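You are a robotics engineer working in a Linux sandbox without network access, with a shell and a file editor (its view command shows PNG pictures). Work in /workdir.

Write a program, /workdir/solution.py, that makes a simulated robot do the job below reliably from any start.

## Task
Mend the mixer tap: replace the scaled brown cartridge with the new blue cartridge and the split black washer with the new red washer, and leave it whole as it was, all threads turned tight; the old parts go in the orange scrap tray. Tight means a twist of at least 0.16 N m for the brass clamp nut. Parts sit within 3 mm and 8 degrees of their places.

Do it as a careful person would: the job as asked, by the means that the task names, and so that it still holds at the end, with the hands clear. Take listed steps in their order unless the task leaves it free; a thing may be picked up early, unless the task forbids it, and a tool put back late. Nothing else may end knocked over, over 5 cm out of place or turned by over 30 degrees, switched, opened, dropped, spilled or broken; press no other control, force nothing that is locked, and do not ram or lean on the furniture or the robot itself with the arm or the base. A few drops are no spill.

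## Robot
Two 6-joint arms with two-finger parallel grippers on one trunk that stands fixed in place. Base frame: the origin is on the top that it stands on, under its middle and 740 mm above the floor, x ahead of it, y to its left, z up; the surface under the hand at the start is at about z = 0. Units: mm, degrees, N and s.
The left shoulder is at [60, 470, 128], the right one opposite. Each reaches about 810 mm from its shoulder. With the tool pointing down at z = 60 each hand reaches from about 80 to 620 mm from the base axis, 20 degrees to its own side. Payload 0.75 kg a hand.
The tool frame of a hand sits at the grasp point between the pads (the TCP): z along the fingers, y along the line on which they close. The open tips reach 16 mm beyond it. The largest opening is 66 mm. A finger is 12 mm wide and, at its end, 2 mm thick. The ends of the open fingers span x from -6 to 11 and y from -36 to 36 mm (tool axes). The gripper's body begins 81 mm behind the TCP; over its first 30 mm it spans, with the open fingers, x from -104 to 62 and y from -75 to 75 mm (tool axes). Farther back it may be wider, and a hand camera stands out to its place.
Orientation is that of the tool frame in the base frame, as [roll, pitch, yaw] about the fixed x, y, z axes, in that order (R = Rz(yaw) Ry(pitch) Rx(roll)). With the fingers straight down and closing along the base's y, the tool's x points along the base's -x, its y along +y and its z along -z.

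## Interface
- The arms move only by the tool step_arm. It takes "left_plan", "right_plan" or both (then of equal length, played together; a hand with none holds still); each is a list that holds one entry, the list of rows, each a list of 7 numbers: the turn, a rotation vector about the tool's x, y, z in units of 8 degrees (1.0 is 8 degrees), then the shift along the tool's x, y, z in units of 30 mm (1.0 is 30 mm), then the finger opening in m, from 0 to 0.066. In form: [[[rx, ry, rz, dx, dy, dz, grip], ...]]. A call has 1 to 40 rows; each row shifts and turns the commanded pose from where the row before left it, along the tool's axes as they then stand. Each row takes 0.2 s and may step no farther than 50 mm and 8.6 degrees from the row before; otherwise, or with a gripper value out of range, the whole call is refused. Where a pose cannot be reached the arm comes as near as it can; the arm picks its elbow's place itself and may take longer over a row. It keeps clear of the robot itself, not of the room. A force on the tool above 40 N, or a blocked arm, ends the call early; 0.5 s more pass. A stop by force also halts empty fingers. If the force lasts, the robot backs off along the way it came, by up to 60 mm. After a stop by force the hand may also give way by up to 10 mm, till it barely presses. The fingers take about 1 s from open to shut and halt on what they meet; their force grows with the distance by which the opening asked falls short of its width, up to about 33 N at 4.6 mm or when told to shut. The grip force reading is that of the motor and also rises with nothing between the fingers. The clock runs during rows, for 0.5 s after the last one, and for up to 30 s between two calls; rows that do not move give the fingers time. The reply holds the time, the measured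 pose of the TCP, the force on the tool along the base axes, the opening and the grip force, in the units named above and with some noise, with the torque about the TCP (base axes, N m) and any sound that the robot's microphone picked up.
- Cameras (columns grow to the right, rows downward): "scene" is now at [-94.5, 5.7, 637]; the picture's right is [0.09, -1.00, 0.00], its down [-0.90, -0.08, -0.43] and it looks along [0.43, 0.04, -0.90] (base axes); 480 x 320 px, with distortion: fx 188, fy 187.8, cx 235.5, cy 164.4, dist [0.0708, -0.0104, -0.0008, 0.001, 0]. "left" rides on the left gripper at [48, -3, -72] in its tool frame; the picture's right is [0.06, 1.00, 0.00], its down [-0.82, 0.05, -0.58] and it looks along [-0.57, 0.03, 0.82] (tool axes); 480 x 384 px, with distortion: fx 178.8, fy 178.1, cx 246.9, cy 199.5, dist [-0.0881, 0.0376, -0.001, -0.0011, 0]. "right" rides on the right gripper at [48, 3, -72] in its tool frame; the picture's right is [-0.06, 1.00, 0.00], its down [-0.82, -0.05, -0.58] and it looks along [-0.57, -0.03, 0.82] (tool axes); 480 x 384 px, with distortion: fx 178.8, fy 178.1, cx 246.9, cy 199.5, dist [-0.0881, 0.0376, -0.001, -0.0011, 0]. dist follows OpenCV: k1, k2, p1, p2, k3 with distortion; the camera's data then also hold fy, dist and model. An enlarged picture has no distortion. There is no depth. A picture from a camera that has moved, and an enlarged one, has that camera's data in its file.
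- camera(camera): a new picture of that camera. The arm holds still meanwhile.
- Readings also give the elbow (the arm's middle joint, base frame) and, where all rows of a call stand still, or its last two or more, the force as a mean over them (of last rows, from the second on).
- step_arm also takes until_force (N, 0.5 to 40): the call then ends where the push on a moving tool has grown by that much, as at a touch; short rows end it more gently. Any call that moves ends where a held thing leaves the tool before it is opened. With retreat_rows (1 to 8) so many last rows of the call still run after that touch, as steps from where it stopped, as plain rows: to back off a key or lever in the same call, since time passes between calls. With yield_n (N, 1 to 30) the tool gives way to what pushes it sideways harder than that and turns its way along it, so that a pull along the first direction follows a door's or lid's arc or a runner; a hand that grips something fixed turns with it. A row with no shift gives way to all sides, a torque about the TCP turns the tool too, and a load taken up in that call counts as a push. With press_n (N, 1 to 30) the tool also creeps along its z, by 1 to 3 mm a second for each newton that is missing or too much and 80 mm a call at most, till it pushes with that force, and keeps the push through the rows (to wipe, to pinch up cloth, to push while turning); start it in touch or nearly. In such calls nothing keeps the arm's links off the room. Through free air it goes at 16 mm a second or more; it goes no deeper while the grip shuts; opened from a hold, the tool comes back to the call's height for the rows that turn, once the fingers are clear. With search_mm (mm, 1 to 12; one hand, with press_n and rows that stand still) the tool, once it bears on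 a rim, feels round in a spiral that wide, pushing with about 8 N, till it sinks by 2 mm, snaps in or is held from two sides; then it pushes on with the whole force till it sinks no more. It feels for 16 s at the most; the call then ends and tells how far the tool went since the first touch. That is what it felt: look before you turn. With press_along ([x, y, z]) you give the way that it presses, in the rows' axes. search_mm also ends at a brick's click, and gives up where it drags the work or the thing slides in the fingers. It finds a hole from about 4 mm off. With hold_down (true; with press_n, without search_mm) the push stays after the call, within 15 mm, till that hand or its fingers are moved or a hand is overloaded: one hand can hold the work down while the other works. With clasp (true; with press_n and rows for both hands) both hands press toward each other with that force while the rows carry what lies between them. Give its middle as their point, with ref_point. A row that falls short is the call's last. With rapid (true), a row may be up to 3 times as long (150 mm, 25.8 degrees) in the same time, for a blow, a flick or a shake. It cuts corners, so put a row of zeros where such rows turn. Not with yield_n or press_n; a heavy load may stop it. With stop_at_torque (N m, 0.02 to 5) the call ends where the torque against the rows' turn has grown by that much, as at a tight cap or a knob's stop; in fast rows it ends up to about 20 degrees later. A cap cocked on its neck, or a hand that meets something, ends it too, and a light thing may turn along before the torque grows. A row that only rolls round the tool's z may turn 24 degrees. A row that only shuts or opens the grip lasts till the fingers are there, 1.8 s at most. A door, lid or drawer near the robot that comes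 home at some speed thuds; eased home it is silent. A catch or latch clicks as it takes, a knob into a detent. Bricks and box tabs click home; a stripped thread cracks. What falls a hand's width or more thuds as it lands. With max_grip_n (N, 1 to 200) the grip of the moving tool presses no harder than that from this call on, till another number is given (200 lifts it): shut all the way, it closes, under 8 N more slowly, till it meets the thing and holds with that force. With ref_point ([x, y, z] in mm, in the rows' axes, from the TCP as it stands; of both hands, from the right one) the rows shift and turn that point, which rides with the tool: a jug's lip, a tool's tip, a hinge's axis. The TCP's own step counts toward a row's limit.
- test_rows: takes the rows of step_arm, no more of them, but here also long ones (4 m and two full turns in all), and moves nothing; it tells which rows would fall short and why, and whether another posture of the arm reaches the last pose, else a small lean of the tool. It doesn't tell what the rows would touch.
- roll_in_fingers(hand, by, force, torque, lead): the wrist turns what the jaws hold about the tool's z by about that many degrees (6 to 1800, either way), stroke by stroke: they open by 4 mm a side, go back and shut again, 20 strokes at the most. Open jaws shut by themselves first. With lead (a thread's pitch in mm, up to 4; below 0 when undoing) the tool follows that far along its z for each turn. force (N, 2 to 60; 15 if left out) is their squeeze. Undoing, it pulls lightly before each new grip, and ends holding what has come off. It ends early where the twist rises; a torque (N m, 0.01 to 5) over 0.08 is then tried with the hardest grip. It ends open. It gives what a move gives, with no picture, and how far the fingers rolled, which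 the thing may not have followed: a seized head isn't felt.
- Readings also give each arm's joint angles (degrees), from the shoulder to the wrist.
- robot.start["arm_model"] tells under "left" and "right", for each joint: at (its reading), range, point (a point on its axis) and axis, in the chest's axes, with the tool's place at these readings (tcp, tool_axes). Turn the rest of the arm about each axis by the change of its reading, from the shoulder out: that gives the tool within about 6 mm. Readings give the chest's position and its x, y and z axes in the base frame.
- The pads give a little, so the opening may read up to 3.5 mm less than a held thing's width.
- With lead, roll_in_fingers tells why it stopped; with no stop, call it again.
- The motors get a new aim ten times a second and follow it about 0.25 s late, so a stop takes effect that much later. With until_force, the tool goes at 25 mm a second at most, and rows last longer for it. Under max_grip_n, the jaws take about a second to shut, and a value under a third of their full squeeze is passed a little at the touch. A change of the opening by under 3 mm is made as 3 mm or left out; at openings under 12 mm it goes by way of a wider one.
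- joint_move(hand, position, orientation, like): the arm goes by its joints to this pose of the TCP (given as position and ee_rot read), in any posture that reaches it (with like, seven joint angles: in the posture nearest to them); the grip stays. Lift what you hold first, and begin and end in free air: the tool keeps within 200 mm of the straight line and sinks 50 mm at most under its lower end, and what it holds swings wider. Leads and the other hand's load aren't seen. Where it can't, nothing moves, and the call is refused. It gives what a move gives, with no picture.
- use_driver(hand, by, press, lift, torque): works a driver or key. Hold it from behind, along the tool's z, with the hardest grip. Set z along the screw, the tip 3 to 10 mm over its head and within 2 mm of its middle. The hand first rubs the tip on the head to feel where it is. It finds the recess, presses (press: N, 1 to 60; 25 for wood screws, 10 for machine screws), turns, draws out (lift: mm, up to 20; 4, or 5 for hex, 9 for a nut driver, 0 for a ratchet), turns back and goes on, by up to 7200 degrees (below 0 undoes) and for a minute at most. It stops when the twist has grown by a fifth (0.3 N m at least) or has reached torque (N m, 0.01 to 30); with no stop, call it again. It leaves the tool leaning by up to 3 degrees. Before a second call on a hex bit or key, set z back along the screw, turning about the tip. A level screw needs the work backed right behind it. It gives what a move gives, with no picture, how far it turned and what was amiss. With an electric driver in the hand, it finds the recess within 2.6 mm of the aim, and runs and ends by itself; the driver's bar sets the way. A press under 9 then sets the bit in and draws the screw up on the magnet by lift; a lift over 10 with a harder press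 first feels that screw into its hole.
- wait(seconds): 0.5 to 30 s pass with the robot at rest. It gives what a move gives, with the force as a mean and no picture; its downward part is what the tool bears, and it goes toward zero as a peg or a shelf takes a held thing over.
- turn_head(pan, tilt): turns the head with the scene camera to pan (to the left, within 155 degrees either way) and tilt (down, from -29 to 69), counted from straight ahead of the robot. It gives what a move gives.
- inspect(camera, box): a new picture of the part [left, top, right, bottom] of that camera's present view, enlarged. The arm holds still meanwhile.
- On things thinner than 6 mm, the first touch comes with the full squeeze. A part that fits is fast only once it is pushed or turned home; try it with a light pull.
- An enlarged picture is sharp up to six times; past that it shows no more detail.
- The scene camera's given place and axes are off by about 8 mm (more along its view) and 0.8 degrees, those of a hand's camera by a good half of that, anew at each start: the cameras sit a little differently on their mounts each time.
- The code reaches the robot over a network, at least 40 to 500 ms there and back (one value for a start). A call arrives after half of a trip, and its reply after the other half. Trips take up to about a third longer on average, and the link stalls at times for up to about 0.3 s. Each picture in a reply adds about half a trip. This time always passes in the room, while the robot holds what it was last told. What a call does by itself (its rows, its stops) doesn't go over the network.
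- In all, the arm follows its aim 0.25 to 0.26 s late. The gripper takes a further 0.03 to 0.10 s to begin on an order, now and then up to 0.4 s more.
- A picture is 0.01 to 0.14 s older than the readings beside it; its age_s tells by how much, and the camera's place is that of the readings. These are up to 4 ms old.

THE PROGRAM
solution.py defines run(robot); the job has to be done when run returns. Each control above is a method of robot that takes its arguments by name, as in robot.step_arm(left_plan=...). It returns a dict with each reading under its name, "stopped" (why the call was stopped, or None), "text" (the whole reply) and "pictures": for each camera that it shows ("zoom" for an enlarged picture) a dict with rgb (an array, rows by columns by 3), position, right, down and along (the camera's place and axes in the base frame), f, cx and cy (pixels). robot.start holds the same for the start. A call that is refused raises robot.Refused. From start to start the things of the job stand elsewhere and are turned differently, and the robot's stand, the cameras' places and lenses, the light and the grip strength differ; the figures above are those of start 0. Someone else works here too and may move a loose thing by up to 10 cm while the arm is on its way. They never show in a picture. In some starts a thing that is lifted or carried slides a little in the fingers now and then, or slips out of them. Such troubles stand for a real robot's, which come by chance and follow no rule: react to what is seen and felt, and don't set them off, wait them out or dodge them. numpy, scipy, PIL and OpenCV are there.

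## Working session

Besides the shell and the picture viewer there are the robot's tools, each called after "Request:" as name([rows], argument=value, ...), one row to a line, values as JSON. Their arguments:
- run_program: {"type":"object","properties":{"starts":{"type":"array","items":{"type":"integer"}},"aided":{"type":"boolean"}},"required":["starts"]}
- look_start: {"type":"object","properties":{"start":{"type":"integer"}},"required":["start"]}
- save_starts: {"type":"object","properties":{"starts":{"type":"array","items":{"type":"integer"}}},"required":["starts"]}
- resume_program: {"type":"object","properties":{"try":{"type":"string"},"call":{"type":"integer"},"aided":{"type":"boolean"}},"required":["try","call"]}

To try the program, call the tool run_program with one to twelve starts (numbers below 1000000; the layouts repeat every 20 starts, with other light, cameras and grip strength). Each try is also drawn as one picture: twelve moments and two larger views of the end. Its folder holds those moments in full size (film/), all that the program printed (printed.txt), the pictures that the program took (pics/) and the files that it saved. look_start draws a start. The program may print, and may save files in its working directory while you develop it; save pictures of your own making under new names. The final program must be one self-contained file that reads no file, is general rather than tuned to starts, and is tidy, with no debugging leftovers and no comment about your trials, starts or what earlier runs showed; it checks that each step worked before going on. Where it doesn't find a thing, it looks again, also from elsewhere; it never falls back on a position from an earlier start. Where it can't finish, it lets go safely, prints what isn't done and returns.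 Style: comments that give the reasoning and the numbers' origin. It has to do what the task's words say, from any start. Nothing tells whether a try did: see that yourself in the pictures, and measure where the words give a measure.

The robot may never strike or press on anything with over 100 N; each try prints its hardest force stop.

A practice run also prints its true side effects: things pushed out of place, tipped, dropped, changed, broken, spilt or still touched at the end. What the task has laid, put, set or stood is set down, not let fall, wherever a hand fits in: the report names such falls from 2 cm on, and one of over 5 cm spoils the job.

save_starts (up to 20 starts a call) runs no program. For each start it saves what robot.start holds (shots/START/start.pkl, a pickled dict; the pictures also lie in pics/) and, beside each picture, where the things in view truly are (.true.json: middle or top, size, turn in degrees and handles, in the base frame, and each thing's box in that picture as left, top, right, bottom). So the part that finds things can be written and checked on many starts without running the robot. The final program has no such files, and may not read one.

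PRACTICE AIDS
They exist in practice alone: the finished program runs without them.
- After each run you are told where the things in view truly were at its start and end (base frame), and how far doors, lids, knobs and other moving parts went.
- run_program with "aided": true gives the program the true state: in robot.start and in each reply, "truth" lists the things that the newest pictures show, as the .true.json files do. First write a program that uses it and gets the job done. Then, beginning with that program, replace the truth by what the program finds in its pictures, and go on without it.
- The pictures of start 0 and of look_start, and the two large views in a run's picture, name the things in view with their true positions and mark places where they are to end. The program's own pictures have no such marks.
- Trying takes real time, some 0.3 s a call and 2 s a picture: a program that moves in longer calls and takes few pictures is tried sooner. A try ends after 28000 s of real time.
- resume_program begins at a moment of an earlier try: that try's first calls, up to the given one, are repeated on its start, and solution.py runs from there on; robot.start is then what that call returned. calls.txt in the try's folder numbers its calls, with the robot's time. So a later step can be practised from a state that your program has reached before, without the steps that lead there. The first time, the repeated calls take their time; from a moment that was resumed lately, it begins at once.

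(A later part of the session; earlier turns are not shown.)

```bash
cd /workdir && cat s4_room.py s5_bench.py
```

```text
# ---------------------------------------------------------------------------------------------
# Room for the hand
# ---------------------------------------------------------------------------------------------

class Room:
    """What stands on the table, as points on its surfaces."""

    def __init__(self, things):
        self.things = things
        self.shunned = []                     # (arm, p, R) of grasps that have failed
        # The scene camera's post is a round foot, a block, and a pole that leans back from there.
        pole = pillar(18, 330) @ [[1, 0, 0], [0, 1, 0], [-0.42, 0, 1]] + UP * 100
        self.fixed = {"post": np.concatenate([pillar(49, 52), pillar(46, 72), pillar(32, 102), pole])}

    def add_tap(self, pose):
        """Its base plate, spout, body and stem."""
        self.fixed["tap"] = pose(np.concatenate([slab(-55, 55, 75, 3), slab(25, 107, 13, 64),
                                                 pillar(26, 131), pillar(6, 148)]))

    def add_leaflet(self, pose):
        self.fixed["leaflet"] = pose([[x, y, 265 - 2.75 * abs(x + 96)] for x in np.arange(0, -193, -6)
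                                      for y in np.arange(-215, 216, 14)])

    def points(self, without=()):
        return np.concatenate([cloud for name, cloud in self.fixed.items() if name not in without]
                              + [thing.pose(thing.cloud) for thing in self.things
                                 if thing.pose is not None and thing not in without])

    @staticmethod
    def gap(points, p, R, opening):
        """Distance from the points and the table to the hand.

        The hand is a row of boxes (x from, x to, half of y, z from, z to): four slices of the
        fingers, their rail, the camera, the block that faces it, and the wrist.
        """
        boxes = np.array([(-1.8 - 0.36 * b, 8.2 + 0.2 * b, opening / 2 + 2 + 0.43 * b, TIP - b, TIP - a)
                          for a, b in ((0, 10), (10, 25), (25, 45), (45, 70))]
                         + [(-30, 28, opening / 2 + 30, -80, -54), (-34, 34, 78, -112, -77), (30, 63, 12, -95, -67),
                            (-106, -30, 26, -140, -84), (-45, 45, 45, -240, -100)])
        low, high = boxes[:, [0, 2, 3]] * [1, -1, 1], boxes[:, [1, 2, 4]]
        local = ((points[np.hypot(*(points - p)[:, :2].T) < 260] - p) @ R)[:, None]
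        gaps = np.linalg.norm(np.maximum(np.maximum(low - local, local - high), 0), axis=2)
        return gaps.min(initial=p[2] + np.minimum(low * R[2], high * R[2])[4:].sum(1).min())

    def best(self, arm, options, opening, without=()):
        """Of the hand poses (p, R, cost), the one in reach with most room for its cost, or None."""
        points, best, top = self.points(without), None, -np.inf
        for p, R, cost in sorted(options, key=lambda option: option[2]):
            if 25 - cost <= top:              # more than 25 mm of room is no better
                break
            if any(one is arm and np.linalg.norm(p - old_p) < 20 and np.abs(angles(R @ old_R.T)).max() < 25
                   for one, old_p, old_R in self.shunned):
                continue
            gap = self.gap(points, p, R, opening)
            if gap > 2 and min(gap, 25) - cost > top and arm.reaches(p, R):
                best, top = (p, R), min(gap, 25) - cost
        return best

    def spots(self, part, arms, tap, keep_free=()):
        """Free places on the table for a part, which all these arms reach, the best first.

        Each mm of room, up to 65, is worth 15 mm more of way from the tap.
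        """
        points, near, front = self.points([part]), tap.p, tap.R
        if "leaflet" in self.fixed:           # its place is known least well
            points = np.r_[points, self.fixed["leaflet"] + front[:, 0] * 50]
        points = np.concatenate([points] + [place(pillar(25, 10)) for place in keep_free])
        places = np.array([[x, y, 0.0] for x in range(60, 470, 10) for y in range(-380, 381, 10)])
        for arm in arms:
            span = np.hypot(*(places - arm.shoulder)[:, :2].T)
            places = places[(span > 230) & (span < 570)]
        rim = (part.cloud[part.cloud[:, 2] == part.height] @ front.T)[:, :2]
        gaps = cKDTree(points[:, :2]).query(places[:, None, :2] + rim, distance_upper_bound=70)[0].min(1)
        # The hand's body reaches 62 mm towards the post, so places near that count as narrow.
        gaps = np.minimum(np.minimum(gaps, 65), np.hypot(places[:, 0], places[:, 1]) - 100)
        found = []
        for k in np.argsort(np.linalg.norm(places - near, axis=1) / 15 - gaps):
            if gaps[k] > 22 and all(np.linalg.norm(places[k] - spot.p) > 45 for spot in found):
                found.append(Pose(places[k], front))
        return found[:8]


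# ---------------------------------------------------------------------------------------------
# Finding, picking and placing
# ---------------------------------------------------------------------------------------------

ALL_ROUND = range(-180, 180, 15)
PINCH = Pose([PAD_X, 0, TIP - 2])             # where the fingertips bear on a part, in the tool frame


class Bench:
    """The two arms, the cameras and all that is known of the things on the table."""

    def __init__(self, robot):
        self.robot = robot
        self.arms = [Arm(robot, "right"), Arm(robot, "left")]
        self.handle = Part("handle", HANDLE, 22, 21, 135, 3, ("blue", 0.08, 21, 8, 50),
                           twists=(0, -25, 25, 180), enough=0.8, lever=83)
        self.shroud = Part("shroud", cap_shape(25.5, 23.5, 44.5, "any", None), 25.5, 44.5, 86, 12,
                           ("rough", 0.12, 25, 900, 6000))
        self.nut = Part("nut", cap_shape(22.05, 18.3, 39, "brass", "brass"), 22, 39, 88.5, 9,
                        ("brass", 0.2, 25, 700, 3500))
        self.old_washer = Part("old washer", washer_shape("dark"), 16, 8, 116, 2, ("dark", 0.3, 6, 200, 1100), 8)
        self.old_cartridge = Part("old cartridge", cartridge_shape("any"), 15, 82, 66, 36,
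                                  ("brass", 0.12, 30, 400, 3500))
        self.washer = Part("new washer", washer_shape("red"), 16, 8, 116, 2, ("red", 0.25, 6, 200, 1100), 5)
        self.cartridge = Part("new cartridge", cartridge_shape("blue"), 15, 82, 66, 20, ("blue", 0.15, 30, 250, 2500),
                              twists=(0, -15, 15, -30, 30, -45, 45, 180, -150, 150))
        self.tray = Part("tray", TRAY, 0.1, 25, 0, 0, ("orange", 0.35, 24, 9000, 26000))
        self.tray.cloud = np.concatenate([oblong(75, 55, 14) + UP * z for z in (12, 25)])
        for part in (self.handle, self.shroud, self.nut, self.old_washer, self.old_cartridge):
            part.on_tap = True
        self.room = Room([self.handle, self.shroud, self.nut, self.old_washer, self.old_cartridge,
                          self.washer, self.cartridge, self.tray])
        self.busy = None                      # the arm that is out over the table
        self.tap = {}                         # the tap's pose as each arm reads it
        self.lens, self.aside = None, np.eye(3)

    # -- moving about --

    def travel(self, arm, p, R, within=2.0):
        """Up, across at the cruising height, and down to p; the other arm gets out of the way."""
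        if self.busy not in (None, arm):
            self.rest(self.busy)
        self.busy = arm
        if np.hypot(*(p - arm.p)[:2]) > 20 or np.abs(angles(R @ arm.R.T)).max() > 20:
            z = max(CRUISE, min(p[2], arm.p[2]))
            if arm.p[2] < z - 8:
                arm.move(at_height(arm.p, z))
            arm.move(at_height(p, max(z, p[2])), R)
        if arm.p[2] > p[2] + 40:              # a long move may end 8 mm off
            arm.settle(at_height(p, arm.p[2]), R, 4)
            arm.move(p + UP * 10, R)
        arm.settle(p, R, within)

    def rest(self, arm):
        """To the arm's own side, where it is clear of the work and of the scene camera's view."""
        self.travel(arm, np.array([190.0, np.sign(arm.shoulder[1]) * 340, 250]), upright(0), 6)
        self.busy = None

    # -- looking --

    def scene(self, points):
        R, p = self.aside @ camera_axes(self.lens), np.array(self.lens["position"], float)
        picture = self.robot.inspect(camera="scene", box=frame(self.lens, R, p, points))["pictures"]["zoom"]
        return View(picture, R, p)

    def sight(self, arm, shape, guess, margin):
        """An enlarged picture of a shape that is no farther than margin from the guess."""
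        edges = guess(shape.outline((arm.pose(arm.eye_p) - guess.p) @ guess.R)[0])
        return arm.look(np.concatenate([edges + step for step in block((0, 0), margin + 3, -3, 3)]))

    def measure(self, arm, shape, guess, reach, shift, tilt=0.4, yaw=0.01, heights=(0,)):
        self.view = self.sight(arm, shape, guess, reach)
        found = search(self.view, shape, variants(guess, heights=heights), reach)
        return fit(self.view, shape, found, shift, tilt, yaw)

    def check_camera(self, arm):
        """The fingers show how the camera really sits on the hand."""
        arm.fingers(WIDE)
        view = arm.look(arm.pose([[x, y, z] for x in (-8, 8) for y in (-44, 44) for z in (-10, 22)]))
        view.hand = None
        pose = fit(view, FINGERS, search(view, FINGERS, variants(arm.pose, heights=range(-9, 10, 3)), 11), 4, 0.45, 0.45)
        if pose.match < 0.8:
            raise Trouble("the %s camera does not show its fingers" % arm.side)
        arm.eye_R, arm.eye_p = pose.R.T @ view.R, (view.p - pose.p) @ pose.R

    def check_wrist(self, arm, tap):
        """Sights the dots on the tap from several places, which gives its pose and the wrist's skew."""
        dots, sights = tap([DOT_X, 0, 156]), []
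        home = at_height(arm.shoulder - dots, 0)
        near = max(0.0, np.linalg.norm(home) - 525)          # the reach at the cruising height
        home /= np.linalg.norm(home)
        for back, aside, z in ((40, 0, 270), (5, 40, 205), (5, -40, 205), (0, 0, 190), (60, 0, 205), (20, 0, 240)):
            if len(sights) == 4:
                break
            p = at_height(dots + home * (near + back) + np.cross(UP, home) * aside, z)
            # The camera looks between the fingers, so it has to be on the side away from the dots.
            away = p - dots + home * 15
            self.travel(arm, p, upright(np.degrees(np.arctan2(-away[1], -away[0]))), 4)
            view = arm.look(block(dots, 22 if sights else 45, 146, 166))
            pairs = dot_pairs(view, 156)
            if len(pairs) == 1:
                sights.append((arm.p, arm.q, np.c_[(pairs[0] - view.centre) / view.f, [1, 1]]))
                dots = view.on_level(pairs[0], 156).mean(0)

        def misses(x):
            result = [x[:3] * 0.03]           # a skew of 3 degrees weighs as a miss of 0.1 mm
            for p, q, rays in sights:
                R = arm.chain(q + np.r_[0, 0, 0, x[:3]])[1]
                local = ((x[3:6] + np.outer([1, -1], [x[6], x[7], 0]) - p) @ R - arm.eye_p) @ arm.eye_R
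                result.append((local - rays * local[:, 2:])[:, :2].ravel())
            return np.concatenate(result)

        solved = least_squares(misses, np.r_[0, 0, 0, dots, tap.R[:2, 1] * DOT_Y])
        if len(sights) < 4 or solved.fun.std() > 0.8:
            raise Trouble("the %s camera cannot sight the tap" % arm.side)
        arm.skew[3:], dots, half = solved.x[:3], solved.x[3:6], at_height(solved.x[6:], 0)
        arm.note_pose(arm.p, arm.read_R, arm.q)
        self.tap[arm] = under_dots(dots + half, dots - half, 156)
        return solved.fun.std()

    def tiles(self, z):
        """Enlarged scene pictures that cover the table in reach, its middle first."""
        for x in (260, 60, 460):
            for y in (0, -290, 290):
                yield self.scene([[x + a, y + b, z] for a in (-125, 125) for b in (-175, 175)])

    def survey(self):
        for arm in self.arms:
            self.rest(arm)
        self.robot.turn_head(pan=0, tilt=60)
        self.lens = self.robot.camera(camera="scene")["pictures"]["scene"]
        for view in self.tiles(156):
            pairs = dot_pairs(view, 156)
            if pairs:                         # the leaflet shows such dots too, but stands farther off
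                dots = min((view.on_level(pair, 156) for pair in pairs), key=lambda pair: pair[0][0])
                break
        else:
            raise Trouble("the tap is not in sight")
        tap = under_dots(*dots, 156)
        self.room.add_tap(tap)
        # The right arm does the fitting, unless the tap is near the end of its reach only.
        right, left = (arm.overreach(tap([0, 0, 160])) for arm in self.arms)
        self.main, self.helper = self.arms[::-1] if right > max(left + 35, -10) else self.arms
        for arm in (self.helper, self.main):
            self.check_camera(arm)
            self.check_wrist(arm, tap)
        self.rest(self.main)
        tap = self.tap[self.main]
        self.room.add_tap(tap)
        # The scene camera sits a little askew; the dots, whose place is now known, show by how much.
        self.aside = Rotation.align_vectors([tap([DOT_X, 0, 156]) - view.p], [dots.mean(0) - view.p])[0].as_matrix() @ self.aside
        view = self.scene([[x, y, 0] for x in (20, 620) for y in (-420, 420)])
        pose = search(view, LEAFLET, variants(Pose(tap([-170, 0, 0]), tap.R), range(-32, 33, 4)), 260)
        if pose.match > 0.5:
            self.room.add_leaflet(search(view, LEAFLET, variants(pose, range(-3, 4)), 25))
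        for thing in (self.tray, self.washer, self.cartridge):
            thing.pose = next(iter(self.candidates(view, thing)), None)

    def in_tray(self, p, margin=0.0):
        tray = self.tray.pose
        return tray is not None and (np.abs((p - tray.p) @ tray.R)[:2] < np.add((75, 55), margin)).all()

    def candidates(self, view, part):
        """Where patches of the part's cue lie on the table: large ones first, those on known things last."""
        def covered(points, p):
            return np.linalg.norm(view.project(points) - view.project(p), axis=1).min() < 10 * view.scale(p)

        tint, level, z, least, most = part.cue
        found, known, leaflet = [], self.room.points([part]), self.room.fixed.get("leaflet")
        for middle, count, pixels in view.blobs(tint, level, 8):
            p = view.on_level(middle, z)[0]
            area = count / view.scale(p) ** 2
            if not (least < area < most and 0 < p[0] < 600 and abs(p[1]) < 520 and view.shows(p[None])[0]):
                continue
            if min(np.hypot(*(p - arm.shoulder)[:2]) for arm in self.arms) < 150:
                continue
            if leaflet is not None and covered(leaflet, p):       # its drawings show all the parts
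                continue
            if part is self.tray:
                centre, (a, b), yaw = cv2.minAreaRect(np.float32(view.on_level(pixels, z)[:, :2]))
                found.append(Pose(at_height(centre, 0), spin(yaw + 90 * (b > a)), area))
            else:
< truncated lines 265-293 >
...ying part needs a second round to get its direction
                pose = fit(self.view, part.shape, pose, 3, 0.4, yaw)
            middle = pose(part.middle)
            sunk = pose(part.cloud)[:, 2].min() < -9                  # heights are good to 6 mm
            mistaken = sunk or np.hypot(*(middle - self.tap[arm].p)[:2]) < 30 or any(
                np.linalg.norm(other.pose(other.middle) - middle) < other.radius + 8
                for other in self.room.things if other is not part and other.pose and other.sure and other.height > 30)
            if pose.match > (best.match if best else least) and not mistaken:
                best = pose
        if best and best.tilt > 45:           # the flanks of the tap can pass for it, but from one place only
            self.overlook(arm, Pose(best(part.middle)), arm.yaw, 40)
            best = self.measure(arm, part.shape, best, 7, 3, yaw=3)
            return best if best.match > least - 0.1 else None
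        if best is None:
            return None
        best = best.plumb(part.height / 2)
        return self.front_of_cartridge(squared_up(self.view, best)) if part is self.cartridge else best

    def front_of_cartridge(self, pose):
        """The square stem leaves four ways for the rib to point; each view shows two at best."""
        first, unseen = pose.yaw % 90 - 45, {0, 1, 2, 3}
        nearer, farther = sorted(self.arms, key=lambda arm: arm.overreach(pose.p))
        for arm in [nearer] + [farther] * int(farther.overreach(pose.p) < 60):
            for twist in (0, 180, 90, -90):
                self.overlook(arm, pose, wrap(first + twist), 45)
                seen = self.measure(arm, self.cartridge.shape, pose, 14, (3, 3, 2))
                if seen.match < self.cartridge.enough:
                    return None
                faces = variants(squared_up(self.view, seen.plumb(41)), range(0, 360, 90))
                mark = search(self.view, MARK, faces, 1.0)
                if mark.match > 0.55:
                    return Pose(pose.p, mark.R)
                sight = at_height(self.view.p - seen.p, 0)
                unseen -= {k for k in range(4) if faces[k].R[:, 0] @ sight > 0.6 * np.linalg.norm(sight)}
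        # The arms may not get round to the rib's side at all.
        return Pose(pose.p, faces[unseen.pop()].R) if len(unseen) == 1 else None

    def looker(self, arm, pose):
        """This arm, unless it cannot get over the place and the other is nearer."""
        return arm if arm.overreach(pose.p) < 60 else min(self.arms, key=lambda one: one.overreach(pose.p))

    def leads(self, arm, part):
        """Places where a part may be: where it last was, round about there, then all over the table."""
        last = part.pose
        if last and np.hypot(*(last.p - self.tap[arm].p)[:2]) > 30:
            yield last
        part.sure = False
        for yaw in (0, 180) if last else ():
            looker = self.looker(arm, last)
            self.overlook(looker, last, yaw, 50)
            found = self.candidates(looker.look(block(last.p, 130, 0, 40)), part)
            yield from [pose for pose in found if pose.match > 0][:2]
        self.rest(self.busy or arm)
        found = sorted((pose for view in self.tiles(0) for pose in self.candidates(view, part)), key=lambda pose: -pose.match)
        apart = [pose for k, pose in enumerate(found) if all(np.linalg.norm(pose.p - other.p) > 25 for other in found[:k])]
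        yield from apart[:5]
        if part is not self.tray and self.tray.pose:              # no cue is sure against the orange
            yield from (Pose(self.tray.pose([x, y, 0])) for x in (-32, 32) for y in (-22, 22))

    def locate(self, arm, part):
        """Finds a part where it was last seen or, if it has moved, wherever it is now.

        It gives the arm that has seen it: each arm reads places a few mm differently.
        """
        for guess in self.leads(arm, part):
            looker = self.looker(arm, guess)
            if not looker.holding and looker.grip < WIDE:
                looker.fingers(WIDE)
            pose = self.confirm(looker, part, guess)
            if pose:
                part.pose, part.sure = pose, pose.tilt < 45
                return looker
        part.pose = None
        raise Trouble("the %s is not in sight" % part.name)

    # -- handling --

    def grasp(self, arm, part, pose, tips, pitches, without=()):
        """The best hand pose to take a part with the fingertips that far above its foot, or None."""
        options = []
        for twist in part.twists or ALL_ROUND:
            yaw = twist + (pose.yaw + 180 if part.twists else 0)
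            for pitch in pitches:
                R = upright(yaw) @ turn([0, pitch, 0])
                tip = pose([0, 0, tips + 5 * abs(np.sin(np.radians(pitch)))])
                options.append((tip - R @ [PAD_X, 0, TIP], R, abs(pitch) * 0.8 + abs(twist) / (15 if part.twists else 45)))
        return self.room.best(arm, options, self.ajar(part), [part, *without])

    def table_grasp(self, arm, part, pose, turning=False):
        """The best hand pose to take a part off the table at pose, or None.

        Over a fallen part the hand leans towards its top, so that leaning the other way gives it a
        quarter turn. The hand's block clears the table up to 41 degrees, and its camera up to 49.
        Unless it has to be turning, a grip that only serves to move the part will do as well.
        """
        if pose.tilt < 45:
            return self.grasp(arm, part, pose, part.tips, range(-32, 33, 8))
        towards_top, options = np.degrees(np.arctan2(pose.R[1, 2], pose.R[0, 2])), []
        leans = [(41, 0), (-49, 180)]
        if not turning and pose.tilt < 135:
            leans += [(pitch, side) for pitch in (0, -15, 15, -30, 30) for side in (0, 180)]
        for pitch, side in leans:
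            for yaw in ALL_ROUND if pose.tilt > 135 else [towards_top + side]:
                R = upright(yaw) @ turn([0, pitch, 0])
                cost = abs(wrap(yaw)) / 45 + (0 if abs(pitch) > 40 else 30 + abs(pitch) / 5)
                options.append((pose(part.middle) - R @ [PAD_X, 0, TIP - 5], R, cost))
        return self.room.best(arm, options, self.ajar(part), [part])

    @staticmethod
    def ajar(part):
        return min(WIDE, 2 * part.radius + 18)

    def grip(self, arm, part, pose):
        """Shuts the fingers on a part that stands at pose."""
        arm.fingers(0, part.squeeze)
        if not part.least_width < arm.opening < 2 * part.radius + 4.5:  # a cartridge's rib adds 3 mm
            arm.fingers(self.ajar(part))
            raise Trouble("the fingers did not close on the " + part.name)
        part.held = arm.pose.sees(pose)
        pinched = part.held(UP * part.held.sees(PINCH).p[2])
        part.held.p[1] -= pinched[1]          # the jaws have centred it
        arm.holding = part

    def let_go(self, arm):
        part, arm.holding = arm.holding, None
        arm.fingers(self.ajar(part))

    def in_hand(self, arm, standing=False):
        """Sees how the held part lies in the fingers, and gives its pose.

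        While it still stands its tilt is known. Later it can slide, and swing about the fingertips.
        """
        part = arm.holding
        shape, yaw = part.shape, 2 if part.twists else 0.01
        if arm.squeeze < FIRM:                # a washer, squashed along the tool's y
            shape = washer_shape(part.cue[0], arm.opening)
            part.held.R = Rotation.align_vectors([part.held.R[:, 2]], [-UP])[0].as_matrix() @ FINGERS_DOWN
        view = self.sight(arm, shape, arm.pose @ part.held, 5)
        guess, tips = arm.pose @ part.held, arm.pose @ PINCH
        if standing:
            pose = fit(view, shape, guess, 2, 0.3, yaw, start=search(view, shape, variants(guess, heights=(-3, 0, 3)), 3))
        else:
            pose = fit(view, shape, guess, (0.7, 0.5, 2), (1.5, 5), yaw, tips)
            if pose.match < max(0.85 * part.held.match, part.enough + 0.1):
                # The flat pads keep its axis square to the line on which they close.
                guess = guess.swung(-arm.R[:, 0] * np.degrees(np.arcsin(part.held.R[1, 2])), tips.p)
                view = self.sight(arm, shape, guess, 8 + 0.5 * (part.height - part.tips))
                changes = np.array([(swing, slide) for swing in range(-42, 43, 3)
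                                    for slide in range(-3, min(part.height - part.tips, 26), 3)])
                guesses = [guess.swung(arm.R[:, 1] * swing, tips.p).raised(-slide) for swing, slide in changes]
                start = search(view, shape, guesses, 2, np.abs(changes) @ [0.002, 0.005])
                other = fit(view, shape, guess, (0.7, 0.5, 2), (1.5, 5), yaw, tips, start)
                pose = other if other.match > pose.match + 0.05 else pose
        if pose.match < part.enough:
            raise Unclear("it is not clear how the %s lies in the fingers" % part.name)
        part.held = arm.pose.sees(pose)
        return pose

    def way_to(self, arm, pose, keyed, without=()):
        """The best hand pose that brings the held part to pose, or None."""
        part, options = arm.holding, []
        for twist in (0,) if keyed else ALL_ROUND:
            R = spin(twist) @ pose.R @ part.held.R.T
            # The shroud shows in the end, so it keeps its front where that can be done.
            cost = abs(twist) / 5 if part is self.shroud else abs(heading(R @ FINGERS_DOWN)) / 45
            options.append((pose.p - R @ part.held.p, R, cost))
        return self.room.best(arm, options, self.ajar(part), [part, *without])

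    def hand_for(self, arm, pose, keyed, without=()):
        hand = self.way_to(arm, pose, keyed, without)
        if hand is None:
            raise Trouble("the hand cannot bring the %s to its place" % arm.holding.name)
        return hand

    def pick(self, arm, part):
        """Takes a part that this arm has just located off the table."""
        hand, fallen = self.table_grasp(arm, part, part.pose), part.pose.tilt > 45
        if hand is None:
            raise Trouble("there is no room to take the " + part.name)
        p, R = hand
        self.travel(arm, p + UP * min(part.height - part.tips + 18, 50), R)
        pose = self.measure(arm, part.shape, part.pose, 9, 3, yaw=3 if part.twists or fallen else 0.01)
        if pose.match < part.enough - 0.1 * fallen:
            raise Trouble("the %s has gone from under the hand" % part.name)
        pose = pose if fallen else pose.plumb(0.7 * part.height)
        p, part.pose = p + pose(part.middle) - part.pose(part.middle), pose
        arm.fingers(self.ajar(part))
        arm.settle(p + UP * 5, R, 1.5)
        arm.settle(p, R, 0.8)
        if np.linalg.norm(arm.p - p) > 6:     # the arm keeps clear of the robot by itself
            self.room.shunned.append((arm, p, R))
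            raise Trouble("the hand does not get to the " + part.name)
        self.grip(arm, part, pose)
        part.pose = None
        self.in_hand(arm, True)
        arm.move(arm.p + UP * 30, pace=10)

    def put(self, arm, pose):
        """Sets the held part down on the surface at pose."""
        part = arm.holding
        for height in (CRUISE, 0):            # it may shift on the way, so look before each stretch
            try:
                self.in_hand(arm)
                clear = 6
            except Unclear:                   # it may have slid down as far as its top
                clear = part.height - part.tips + 6
            p, R = self.hand_for(arm, pose, part is self.handle or pose.tilt > 45)
            try:
                self.travel(arm, at_height(p, max(height, p[2] + clear + 6)), R, 5 if height else 2)
            except Trouble:
                if height or not (arm.holding and arm.stopped):
                    raise
                clear = arm.p[2] - p[2]       # it has met the table already
        # Down in steps of 2 mm (8 N where the arm is stiffest), till the hand no longer follows.
        for height in np.arange(clear, -13, -2):
            before = arm.p[2]
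            arm.move(p + UP * height, R, pace=4, push=0)
            if arm.force[2] > 12 or (before - arm.p[2] < 0.8 and arm.p[2] > p[2] + height + 1.5):
                break
        pose = (arm.pose @ part.held).raised(p[2] - arm.p[2])
        part.on_tap, part.sure = False, pose.tilt < 45 and arm.p[2] < p[2] + 10
        arm.move(arm.p + UP * 0.7, R, pace=4)  # so that the opening fingers drag nothing along
        part.pose = Pose(pose.p, spin(pose.yaw)) if part.sure else pose
        self.let_go(arm)
        arm.move(arm.p + UP * (part.height - part.tips + 15), pace=15)

    def stand_by(self, arm, arms):
        """Puts the held part on a free place of the table that these arms reach."""
        part, tap = arm.holding, self.tap[arm]
        # Few places are in reach of both arms, so one of those is kept free for handing things over.
        relay = self.room.spots(self.cartridge, self.arms, tap)[:1] if len(set(arms)) == 1 else []
        spots = self.room.spots(part, arms, tap, relay) + self.room.spots(part, [arm], tap)
        for spot in spots:
            if self.way_to(arm, spot, part is self.handle):
                return self.put(arm, spot)
        # One that cannot be stood up yet is laid on its side, where the next grip can turn it.
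        x, _, z = part.held.R[:, 2]
        for spot in spots if part is not self.handle else ():
            for yaw in sorted(ALL_ROUND, key=abs):
                R = upright(yaw) @ turn([0, np.degrees(np.arctan(z / x)), 0]) @ part.held.R
                pose = Pose(spot.p + UP * part.radius - R @ part.middle, R)
                if self.way_to(arm, pose, True) and self.table_grasp(arm, part, pose, True):
                    return self.put(arm, pose)
        raise Trouble("there is no free place for the " + part.name)

    def taker(self, arm, part):
        """This arm if it can take the part with the fingers straight down, else the one that leans least."""
        def lean(one):
            hand = part.pose and self.table_grasp(one, part, part.pose)
            return round(Pose(hand[0], hand[1] @ FINGERS_DOWN).tilt) if hand else 90

        other = self.arms[arm is self.arms[0]]
        return arm if lean(arm) < 10 or lean(arm) <= lean(other) else other

    def fetch(self, arm, part):
        """Takes a part off the table with the fingers straight down.

        One that has fallen over, is hemmed in or lies too far off is first put on a free place.
        """
        for _ in range(6):
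            looker = self.locate(self.taker(arm, part), part)
            taker = self.taker(arm, part)
            if taker is not looker:
                taker = self.locate(taker, part)
            self.pick(taker, part)
            if taker is arm and part.held.R[2, 2] < -np.cos(np.radians(12)):
                return
            self.stand_by(taker, [taker, arm])
        raise Trouble("the %s cannot be taken straight" % part.name)
```

```bash
cd /workdir && cat s6_job.py; cat dev.py
```

```text
# ---------------------------------------------------------------------------------------------
# The job
# ---------------------------------------------------------------------------------------------

class Job(Bench):
    """Takes the tap apart, scraps the old parts and builds it up again."""

    def at_tap(self, arm, z):
        return self.tap[arm].raised(z)

    def hover(self, arm, top):
        """Brings the open hand over the tap, with the fingertips 8 mm above the height top."""
        arm.fingers(WIDE)
        self.travel(arm, self.at_tap(arm, max(top + TIP + 8, 150)).p, upright(self.tap[arm].yaw + 180), 1.5)

    def see_on_tap(self, arm, shape, foot, top, **options):
        """Measures a shape on the tap's axis whose origin is at the height foot."""
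        self.hover(arm, top)
        return self.measure(arm, shape, self.at_tap(arm, foot), 4, **{"shift": 2, **options})

    # -- taking parts off --

    def see_seated(self, arm, part):
        """The pose of a part that has not been touched yet."""
        if part in (self.old_washer, self.old_cartridge):         # their stem shows best
            stem = self.see_on_tap(arm, cartridge_shape("any", 58), 66, 148, shift=(2, 2, 1), yaw=2)
            pose = stem.plumb(70).raised(part.seat - 66)
        else:
            pose = self.see_on_tap(arm, part.shape, part.seat, max(148, part.seat + part.height),
                                   yaw=2 if part.twists else 0.01, heights=(-3, 0, 3)).plumb(part.height)
        if pose.match < part.enough:
            raise Trouble("the %s is not seen on the tap" % part.name)
        if part is self.nut:                  # it shows the tap's axis better than the handle's dots
            self.tap[arm] = Pose(pose.p - UP * part.seat, self.tap[arm].R)
        return pose

    def seek_on_tap(self, arm, part):
        """The pose of a part that may be anywhere from its seat to the top of the stem, or None."""
        shape = {self.old_cartridge: cartridge_shape("any", 50), self.cartridge: cartridge_shape("blue", 33)}.get(part, part.shape)
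        seat = self.at_tap(arm, part.seat)
        arm.fingers(WIDE)
        self.overlook(arm, seat, wrap(seat.yaw + 180), 50)            # from aside, which shows a tilt
        view = arm.look(block(seat.p, 40, part.seat, 185))
        found = []
        for tilt in (0, 10, 20, 30):
            guesses = [pose.swung(spin(way) @ [tilt, 0, 0], at_height(seat.p, max(pose.p[2], 98)))
                       for pose in variants(seat, heights=range(0, 43, 3)) for way in range(0, 360, 30 if tilt else 360)]
            found.append(fit(view, shape, search(view, shape, guesses, 5 + tilt / 6), 2, 5 if tilt else 1, 8))
        pose = max(found, key=lambda pose: pose.match - pose.tilt / 150)
        if pose.match > 0.75 * part.enough:
            self.hover(arm, max(148, pose(part.cloud)[:, 2].max() + 4))
            pose = self.measure(arm, shape, pose, 4, 2, 1.5, 5)
        return pose if pose.match > max(part.enough, 0.55) else None

    def take_off(self, arm, part):
        """Takes a part off the tap if it is there, and tells whether it was."""
        near = part.pose is None or np.hypot(*(part.pose.p - self.tap[arm].p)[:2]) < 120
        if not (part.on_tap or (near and not part.sure)):             # it may have fallen onto the tap
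            return False
        pose = self.see_seated(arm, part) if part.sure else self.seek_on_tap(arm, part)
        part.on_tap = pose is not None
        if pose is None:
            part.pose = part.pose or self.at_tap(arm, 0)
            return False
        part.pose, part.seated = None, part.seated or pose
        if part is self.nut:
            self.unscrew(arm, Pose(pose.p, pose.R))
        else:
            # A washer overhangs the cartridge, so it can be gripped over its whole height; a
            # cartridge only above the tap's neck, which ends at 98 mm.
            tips = 0 if part.height < 10 else max(part.tips, 102 - pose.p[2]) if part.height > 50 else part.tips
            hand = self.grasp(arm, part, pose, tips, range(-8, 9, 4), ["tap"])
            if hand is None:
                raise Trouble("the hand cannot get at the %s on the tap" % part.name)
            arm.fingers(self.ajar(part))
            self.travel(arm, *hand, 0.8)
            self.grip(arm, part, pose)
            self.in_hand(arm, part.sure)
        self.pull(arm, 106 if part.height > 50 else 156)
        return True

    def pull(self, arm, z):
        """Pulls the held part straight up till its foot is at z; push fits take up to 25 N."""
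        p, R = arm.p + UP * max(z + 2 - (arm.pose @ arm.holding.held).p[2], 5), arm.R
        for force in (0, 10, 18, 25, 30, 30):
            arm.move(p, R, pace=5, push=-force)
            if arm.p[2] > p[2] - 5:
                arm.holding.on_tap = False
                return
            if arm.stopped:                   # it is cocked, which a new grip puts right
                break
        raise Trouble("the %s does not come off" % arm.holding.name)

    # -- the nut --

    def roll(self, arm, by, **options):
        count = int(abs(by) / 22) + 1
        arm.aim[5] += by * arm.way
        arm.send([[0.0, 0.0, by / count / 8, 0.0, 0.0, 0.0, arm.grip / 1000]] * count + arm.still(1), **options)

    def grip_nut(self, arm, nut, roll, pad):
        """Turns the open hand till its last joint reads roll, and shuts it with the nut at x = pad."""
        self.roll(arm, (roll - arm.q[5]) * arm.way)
        R = arm.in_reach(nut([0, 0, self.nut.tips + TIP]), upright(arm.yaw))
        arm.settle(nut([0, 0, self.nut.tips]) - R @ [pad, 0, TIP], R, 1.0)
        self.grip(arm, self.nut, nut)

    def stroke(self, arm, nut, by, **options):
        """Three quarters of a turn. The jaws centre the hand at both ends, which gives the nut's axis."""
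        self.grip_nut(arm, nut, -by / 2 * arm.way, 0.2)
        first = arm.pose
        if by > 0:
            arm.move(arm.p, arm.R, push=3)
        self.roll(arm, by, **options)
        if not arm.stopped:
            felt = first([(arm.p - first.p) @ first.R[:, 0], 0, TIP])
            nut.p[:2] += np.clip(felt - nut.p, -2, 2)[:2]

    def unscrew(self, arm, nut):
        """Ends holding the nut, once a light pull lifts it.

        The thread has 3.3 turns of 1.5 mm. A loose nut rests on it 4.5 mm above its seat, and may
        jam there if it is turned on.
        """
        loose = self.nut.seated.p[2] + 4.5
        strokes = 0 if nut.p[2] > loose - 1.5 else round((loose + 1.1 - nut.p[2]) / 1.125)
        front = nut([0, 0, self.nut.tips + TIP]), upright(self.tap[arm].yaw + 180)
        arm.fingers(self.ajar(self.nut))
        self.travel(arm, *front, 0.8)
        for _ in range(6):
            for _ in range(strokes):
                self.stroke(arm, nut, -270)
                self.let_go(arm)
            nut.p[2] = max(nut.p[2], loose)
            arm.settle(nut([0, 0, self.nut.tips + TIP]), front[1], 2)
            self.grip_nut(arm, nut, arm.q[5], PAD_X)
            self.in_hand(arm, nut.tilt < 2)   # the grip straightens a nut that has fallen back askew
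            low = arm.p
            arm.move(low + UP * 10, pace=4, push=-4)
            if arm.p[2] > low[2] + 5:
                return
            self.let_go(arm)
            strokes = 1
        raise Trouble("the nut does not come loose")

    def screw_down(self, arm, nut):
        for _ in range(10):
            self.stroke(arm, nut, 270, stop_at_torque=0.2)
            snug = arm.stopped or arm.twist > 0.15
            self.let_go(arm)
            if not snug:
                continue
            # Jaws that slide far round a tight nut run off it: the rest goes in small steps, well centred.
            self.grip_nut(arm, nut, 0, PAD_X)
            twists = []
            while len(twists) < 14 and not (twists[-2:] and min(twists[-2:]) > 0.42):
                self.roll(arm, 3)
                twists.append(arm.twist)
            self.let_go(arm)
            if min(twists[-3:]) > 0.27 or min(twists[-2:]) > 0.42:
                return
        raise Trouble("the nut does not get tight")

    # -- putting parts on --

    def slide_on(self, part, seat, entry, steps):
        """Lines the held part up above entry, lowers it by steps and looks whether it went on straight.

        entry and the steps (height, push) count from the seat. It gives the hand's pose for the seat.
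        """
        arm, keyed = self.main, bool(part.twists)
        arm.snapped = False
        self.in_hand(arm)
        p, R = self.hand_for(arm, seat, keyed, ["tap"])
        if np.linalg.norm(p + UP * entry - arm.p) > 10:
            self.travel(arm, p + UP * (entry + 11), R)
            self.in_hand(arm)
        for nudge in ((0, 0), (0, 0), (0, 0), (1.2, 0), (-1.2, 0), (0, 1.2), (0, -1.2)):
            p, R = self.hand_for(arm, Pose(seat([*nudge, 0]), seat.R), keyed, ["tap"])
            arm.line_up(p + UP * (entry + 2), R)
            for height, push in steps:
                for _ in range(2):            # friction alone may hold the hand up by 4 mm
                    arm.move(p + UP * height, R, pace=4, push=push)
                    if arm.p[2] < p[2] + height + 2.5:
                        break
                else:
                    break
            pose = self.in_hand(arm)
            if pose.tilt < 5 and pose.p[2] < seat.p[2] + steps[-1][0] + 3:
                part.on_tap = True
                return at_height(p, arm.p[2] + seat.p[2] - pose.p[2]), R
            arm.move(p + UP * (entry + 11), R, pace=5)
            self.in_hand(arm)
        raise Trouble("the %s does not go on" % part.name)

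    def press(self, p, R, pushes):
        """Pushes harder and harder, till a snap is heard."""
        for push in pushes:
            if not self.main.snapped:
                self.main.move(p, R, pace=4, push=push)

    def rise(self):
        self.let_go(self.main)
        self.main.move(at_height(self.main.p, self.at_tap(self.main, 180).p[2]), pace=15)

    def is_home(self, part, within):
        """Whether a part is seen as low as it sat in the whole tap."""
        pose = self.see_on_tap(self.main, part.shape, part.seat, max(148, part.seat + part.height),
                               yaw=3 if part.twists else 0.01, heights=(-3, 0, 3))
        return pose.match > part.enough and abs(pose.p[2] - part.seated.p[2]) < within

    def snap_on(self, part, seat, entry, steps, pushes, opening):
        """Fits the shroud or the handle. If it slides in the grip, the bare fingertips press on its top."""
        arm = self.main
        p, R = self.slide_on(part, seat, entry, steps)
        self.press(p, R, pushes)
        self.rise()
        if not arm.snapped:
            R = upright(seat.yaw + 180)
            p = seat([0, 0, part.height]) - R @ [PAD_X, 0, TIP]
            self.travel(arm, p + UP * 8, R, 0.8)
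            arm.fingers(opening)
            self.press(p, R, (10, 20, 28, 34))
            arm.move(p + UP * 10, R, pace=5)
        if not self.is_home(part, 2.5 if arm.snapped else 0.8):
            raise Trouble("the %s does not snap home" % part.name)

    # -- the steps --

    def park(self, part):
        """Leaves a part on the table, wherever it is now."""
        if self.take_off(self.main, part):
            self.stand_by(self.main, [self.main])
        elif not part.sure:
            self.locate(self.main, part)

    def scrap(self, part):
        def reaches(arm):
            return arm.overreach(self.at_tap(arm, 150).p) < 0 and arm.overreach(self.tray.pose.p + UP * 60) < -30

        if self.tray.pose is None:
            self.locate(self.arms[1], self.tray)
        arm = next(filter(reaches, (self.main, self.helper)), self.main)
        if self.take_off(arm, part) and not reaches(arm):
            self.stand_by(arm, self.arms)
        if not arm.holding:
            if not part.sure:
                self.locate(arm, part)
            arm = min(self.arms, key=lambda arm: arm.overreach(self.tray.pose.p))
            # One that has fallen into the tray is set down properly as well, if a hand fits in.
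            if self.in_tray(part.pose(part.middle)) and not self.table_grasp(arm, part, part.pose):
                return
            self.fetch(arm, part)
        self.locate(arm, self.tray)
        # The tray's floor is 4 mm up, and each old part gets one half of it.
        taken = (self.old_washer.pose or self.tap[arm]).p
        self.put(arm, Pose(max((self.tray.pose([x, 0, 4]) for x in (-30, 30)), key=lambda p: np.linalg.norm(p - taken))))
        self.locate(arm, self.tray)
        if not self.in_tray(part.pose.p, -15):
            raise Trouble("the %s is not in the tray" % part.name)

    def fit_cartridge(self, part):
        arm = self.main
        self.park(part)
        neck = self.see_on_tap(arm, NECK, 0, 98).plumb(97)
        if neck.match < 0.4:
            raise Trouble("the tap's neck is not seen")
        seat = Pose(at_height(neck.p, self.tap[arm].p[2] + part.seat), self.tap[arm].R)
        self.fetch(arm, part)
        p, R = self.slide_on(part, seat, 34, ((30, 2), (25, 5), (19, 6)))
        self.let_go(arm)
        # The fingers take it again 38 mm above its foot, or they would meet the neck.
        p = at_height(p, seat.p[2] + 38 + TIP)
        arm.settle(p + UP * 19, R, 1)
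        pose = self.measure(arm, cartridge_shape("blue", 16), seat.raised(19), 3, 2, yaw=4, heights=(-3, 0, 3))
        to_go = pose.p[2] - seat.p[2]
        arm.settle(p + UP * to_go, R, 1)
        self.grip(arm, part, seat.raised(to_go))
        # The rib has some 5 degrees of play in its slot, which the handle would show.
        p, R = at_height(p, arm.p[2] - to_go), spin(np.clip(wrap(seat.yaw - pose.yaw), -5, 5)) @ R
        arm.move(p + UP * 9, R, pace=4, push=6)
        self.press(p, R, (6, 12, 18))
        self.rise()
        part.seated = self.see_on_tap(arm, cartridge_shape("blue", 33), 66, 148, yaw=3).plumb(66)
        if part.seated.match < 0.4 or abs(part.seated.p[2] - seat.p[2]) > 3:
            raise Trouble("the new cartridge is not home")

    def fit_washer(self, part):
        arm, seat = self.main, self.cartridge.seated.raised(50)
        self.park(part)
        self.fetch(arm, part)
        self.slide_on(part, seat, 32, ((19, 0),))
        arm.fingers(0, FIRM)                  # round the stem it can't fold any more
        p, R = self.slide_on(part, seat, 16, ((13, 1), (8, 1)))
        self.press(p + UP, R, (2, 5))
        self.rise()
        pose = self.see_on_tap(arm, part.shape, 116, 148, tilt=4)
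        if pose.match < 0.4 or pose.tilt > 6 or abs(pose.p[2] - seat.p[2]) > 3:
            raise Trouble("the new washer is not home")

    def fit_nut(self, part):
        arm = self.main
        self.park(part)
        self.fetch(arm, part)
        p, R = self.slide_on(part, part.seated, 60, ((44, 0), (33, 0), (24, 0), (15, 0), (9, 1), (5, 3)))
        self.press(p + UP * 5, R, (5,))
        self.let_go(arm)
        self.screw_down(arm, part.seated.raised(3))
        arm.move(self.at_tap(arm, 180).p, pace=15)
        if not self.is_home(part, 2):
            raise Trouble("the nut is not home")

    def fit_shroud(self, part):
        self.park(part)
        self.fetch(self.main, part)
        self.snap_on(part, part.seated, 62, ((46, 0), (37, 1), (25, 1), (13, 1), (4, 2)), (6, 12, 18, 24), 34)

    def fit_handle(self, part):
        self.park(part)
        stem = self.see_on_tap(self.main, cartridge_shape("blue", 58), 66, 148, shift=(2, 2, 1), yaw=3).plumb(82)
        if stem.match < 0.4:
            raise Trouble("the stem is not seen")
        self.fetch(self.main, part)
        self.snap_on(part, stem.raised(part.seat - 66), 13, ((10, 2), (5, 3)), (4, 10, 16, 22), 12)

    # -- when a step fails --

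    def free_hands(self):
        """Sets down whatever is held, and lifts the hands clear."""
        for arm in self.arms:
            if arm.holding and arm.holding.on_tap:
                self.let_go(arm)
            if arm.holding:
                self.stand_by(arm, [arm])
            elif arm is self.busy:
                arm.fingers(max(arm.grip, 50))
                arm.move(at_height(arm.p, max(arm.p[2], CRUISE)), pace=15)

    def attempt(self, step, part):
        """Each new attempt begins by finding out where the part has got to."""
        for left in range(4, -1, -1):
            try:
                if left < 4 or any(arm.holding for arm in self.arms):
                    self.free_hands()
                return step(part) if part else step()
            except (Trouble, self.robot.Refused):
                if not left:
                    raise
                if part:
                    part.sure = False

    def run(self):
        steps = [("find the tap", self.survey, None)]
        steps += [("take off the " + part.name, self.park, part) for part in (self.handle, self.shroud, self.nut)]
        steps += [("scrap the " + part.name, self.scrap, part) for part in (self.old_washer, self.old_cartridge)]
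        steps += [("fit the " + part.name, step, part) for step, part in (
            (self.fit_cartridge, self.cartridge), (self.fit_washer, self.washer), (self.fit_nut, self.nut),
            (self.fit_shroud, self.shroud), (self.fit_handle, self.handle))]
        undone = [name for name, _, _ in steps]
        for name, step, part in steps:
            try:
                self.attempt(step, part)
                undone.remove(name)
            except (Trouble, self.robot.Refused) as trouble:
                print("Could not %s, because %s." % (name, trouble))
                if step != self.scrap or part.on_tap:     # a stray old part need not leave the tap in pieces
                    break
        print("Not done: %s." % ", ".join(undone) if undone else "The tap is mended, and the old parts are in the tray.")
        for step in [self.free_hands] + [lambda arm=arm: self.rest(arm) for arm in self.arms]:
            try:
                step()
            except (Trouble, self.robot.Refused) as trouble:
                print("The hands may not be clear, because %s." % trouble)


def run(robot):
    Job(robot).run()

# ======== dev hooks ========
import pickle,time,traceback,sys,functools
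np.set_printoptions(precision=1,suppress=True,linewidth=250,floatmode='fixed')
LOG=open('log.txt','w');MOV=open('moves.txt','w');REC=[];ST=dict(t=0,depth=0,n=0,truth={},path=[])
def log(*a): print('%4d %5.0f'%(ST['n'],ST['t']),' '*ST['depth'],*a,file=LOG,flush=True)
def short(x):
    if isinstance(x,Part):return x.name
    if isinstance(x,Arm):return x.side[0]
    if isinstance(x,Pose):return 'P%s y%.0f t%.1f m%.2f'%(x.p,x.yaw,x.tilt,x.match)
    if isinstance(x,np.ndarray):return str(x) if x.ndim==1 else 'R%.0f'%heading(x@FINGERS_DOWN)
    if isinstance(x,(Shape,View)):return ''
    if isinstance(x,(tuple,list)):return '('+' '.join(short(y) for y in x)+')'
    if isinstance(x,float):return '%.2f'%x
    return str(x)[:40]
def trace(cls,name):
    f=getattr(cls,name)
    @functools.wraps(f)
    def g(self,*a,**k):
        log('>',name,*[short(x) for x in a]);ST['depth']+=1;ST['path'].append(name+':'+','.join(x.name for x in a if isinstance(x,Part)))
        try:r=f(self,*a,**k)
        except Exception as e:log('!!',name,type(e).__name__,e);raise
        finally:ST['depth']-=1;ST['path'].pop()
        if r is not None:log('<',name,short(r))
        return r
    setattr(cls,name,g)
for c in(Bench,Job):
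    for n,f in list(vars(c).items()):
        if callable(f) and not isinstance(f,staticmethod) and n not in('__init__','travel','sight','scene','measure','tiles','candidates','in_tray','looker','taker','table_grasp','hover','overlook','grasp','hand_for','way_to','at_tap','roll','stroke','grip_nut','grip','let_go','rest','rise','press','run','attempt','leads','on_table','free_of'):trace(c,n)
_fit=fit
def vd(view):return dict(rgb=view.rgb.astype(np.uint8),f=view.f,centre=view.centre,R=view.R,p=view.p,hand=view.hand)
def fit(view,shape,pose,*a,**k):
    r=_fit(view,shape,pose,*a,**k)
    REC.append(dict(v=vd(view),shape=shape.__dict__,guess=ST.get('guess',pose).__dict__.copy(),start=pose.__dict__.copy(),pose=r.__dict__.copy(),args=[x.__dict__ if isinstance(x,Pose) else x for x in a],kw={n:x.__dict__ if isinstance(x,Pose) else x for n,x in k.items()},path='/'.join(ST['path']),n=ST['n'],truth=ST['truth'],opt=ST.get('opt')))
    g=ST.pop('guess',pose);log('fit#%d'%(len(REC)-1),'s%.2f'%pose.match,short(r),'d',r.p-g.p,'rot',angles(r.R@g.R.T))
    return r
_sight=Bench.sight
def sight(self,arm,shape,guess,*a,**k):ST['guess']=guess;ST['opt']=(a,k);return _sight(self,arm,shape,guess,*a,**k)
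Bench.sight=sight
_look=Arm.look
def look(self,*a):
    p0=self.p;v=_look(self,*a);print(ST['n'],self.side[0],'look drift',self.p-p0,file=MOV,flush=True);ST['last']=v;return v
Arm.look=look
_search=search
def search(view,shape,gs,*a,**k):
    r=_search(view,shape,gs,*a,**k);pose=gs[0]
    if shape in(MARK,LEAFLET):
        REC.append(dict(v=vd(view),shape=shape.__dict__,guess=pose.__dict__.copy(),start=pose.__dict__.copy(),pose=r.__dict__.copy(),args=[x.__dict__ if isinstance(x,Pose) else x for x in a],kw={n:x.__dict__ if isinstance(x,Pose) else x for n,x in k.items()},path='/'.join(ST['path'])+'/search',n=ST['n'],truth=ST['truth']));log('search#%d'%(len(REC)-1),short(r))
    return r
_move=Arm.move
def move(self,p,yaw=None,pace=30.,push=None,**k):
    p0=self.p;_move(self,p,yaw,pace,push,**k)
    R=self.in_reach(np.array(p),upright(yaw) if np.ndim(yaw)==0 else yaw) if yaw is not None else self.R
    print(ST['n'],self.side[0],'to',np.array(p),'d',p-p0,'err',self.p-p,'rot',angles(self.R@R.T),'push',push,'F',self.force,'lag',np.array2string(self.aim-self.q,precision=2),file=MOV,flush=True)
    if push is not None:log('push',push,'to',np.array(p),'err',self.p-p,'F',self.force,'op',self.opening)
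Arm.move=move
_lu=Arm.line_up
def line_up(self,p,R):
    n=ST['n'];_lu(self,p,R);log('lined',ST['n']-n,self.p-p)
Arm.line_up=line_up
_fingers=Arm.fingers
def fingers(self,o,f=None):
    p0=self.p;_fingers(self,o,f);print(ST['n'],self.side[0],'fingers',o,'drift',self.p-p0,file=MOV,flush=True)
    if o==0:log('shut',self.side[0],self.opening,'at',self.p,'yaw %.0f'%self.yaw)
Arm.fingers=fingers
_roll=Job.roll
def roll(self,arm,by,**k):
    _roll(self,arm,by,**k)
    if arm.grip==0:log('roll',round(by),'twist',arm.twist,'p',arm.p,'F',arm.force,'q5 %.1f aim %.1f'%(arm.q[5],arm.aim[5]),'op',arm.opening)
Job.roll=roll
import random
INJ=dict(p=0.12,most=2,only=('old washer','new washer'),rng=None,done=0)
_send=Arm.send
def send(self,rows,**k):
    r=INJ['rng'];h=self.holding
    if h and not k and INJ['done']<INJ['most'] and sum(np.linalg.norm(x[3:6]) for x in rows)*30>15 and (not INJ['only'] or h.name in INJ['only']) and 'slide_on' not in ST['path'][-1][:0] and r.random()<INJ['p']:
        INJ['done']+=1;n=r.randrange(len(rows));w=min(.066,(self.opening+9)/1000)
        self.holding=None;_send(self,rows[:n]+[x[:6]+[w] for x in (rows+self.still(3))[n:n+3]]);self.aim=self.q.copy();self.holding=h
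        log('!! INJECT',h.name,self.p,'/'.join(ST['path']));return _send(self,self.still(9))
    _send(self,rows,**k)
Arm.send=send
class Spy:
    def __init__(self,r):self._r=r;self.start=r.start;self.Refused=r.Refused
    def __getattr__(self,n):
        f=getattr(self._r,n)
        def g(**k):
            r=f(**k);ST['n']+=1;ST['t']=r.get('time_s',ST['t'])
            if r.get('stopped'):log('STOP',r['stopped'])
            for l in r['text'].split('\n'):
                if 'heard' in l:log('HEARD',l[:150])
            if r.get('truth') and r.get('pictures'):
                for t in r['truth']:
                    if 'centre' in t:
                        o=ST['truth'].get(t['name']);ST['truth']={**ST['truth'],t['name']:t}
                        if o is None or np.abs(np.subtract(o['centre'],t['centre'])).max()>0.5 or o['tilt']!=t['tilt']:log('    T',t['name'],t['centre'],'y',t['yaw'],'t',t['tilt'],t['foot_top_z'])
            return r
        return g
_run=run
def run(robot):
    t=time.time();INJ['rng']=random.Random(str(robot.start['left_position'])+str(robot.start['right_joint angles'])+str(int(robot.start['pictures']['scene']['rgb'].sum()))+INJ.get('seed',''))
    try:_run(Spy(robot))
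    except Exception:log('Traceback',traceback.format_exc()[-1200:]);print('EXC',traceback.format_exc().split('\n')[-2])
    finally:pickle.dump(REC,open('rec.pkl','wb'));log('END real %.0f'%(time.time()-t))
```

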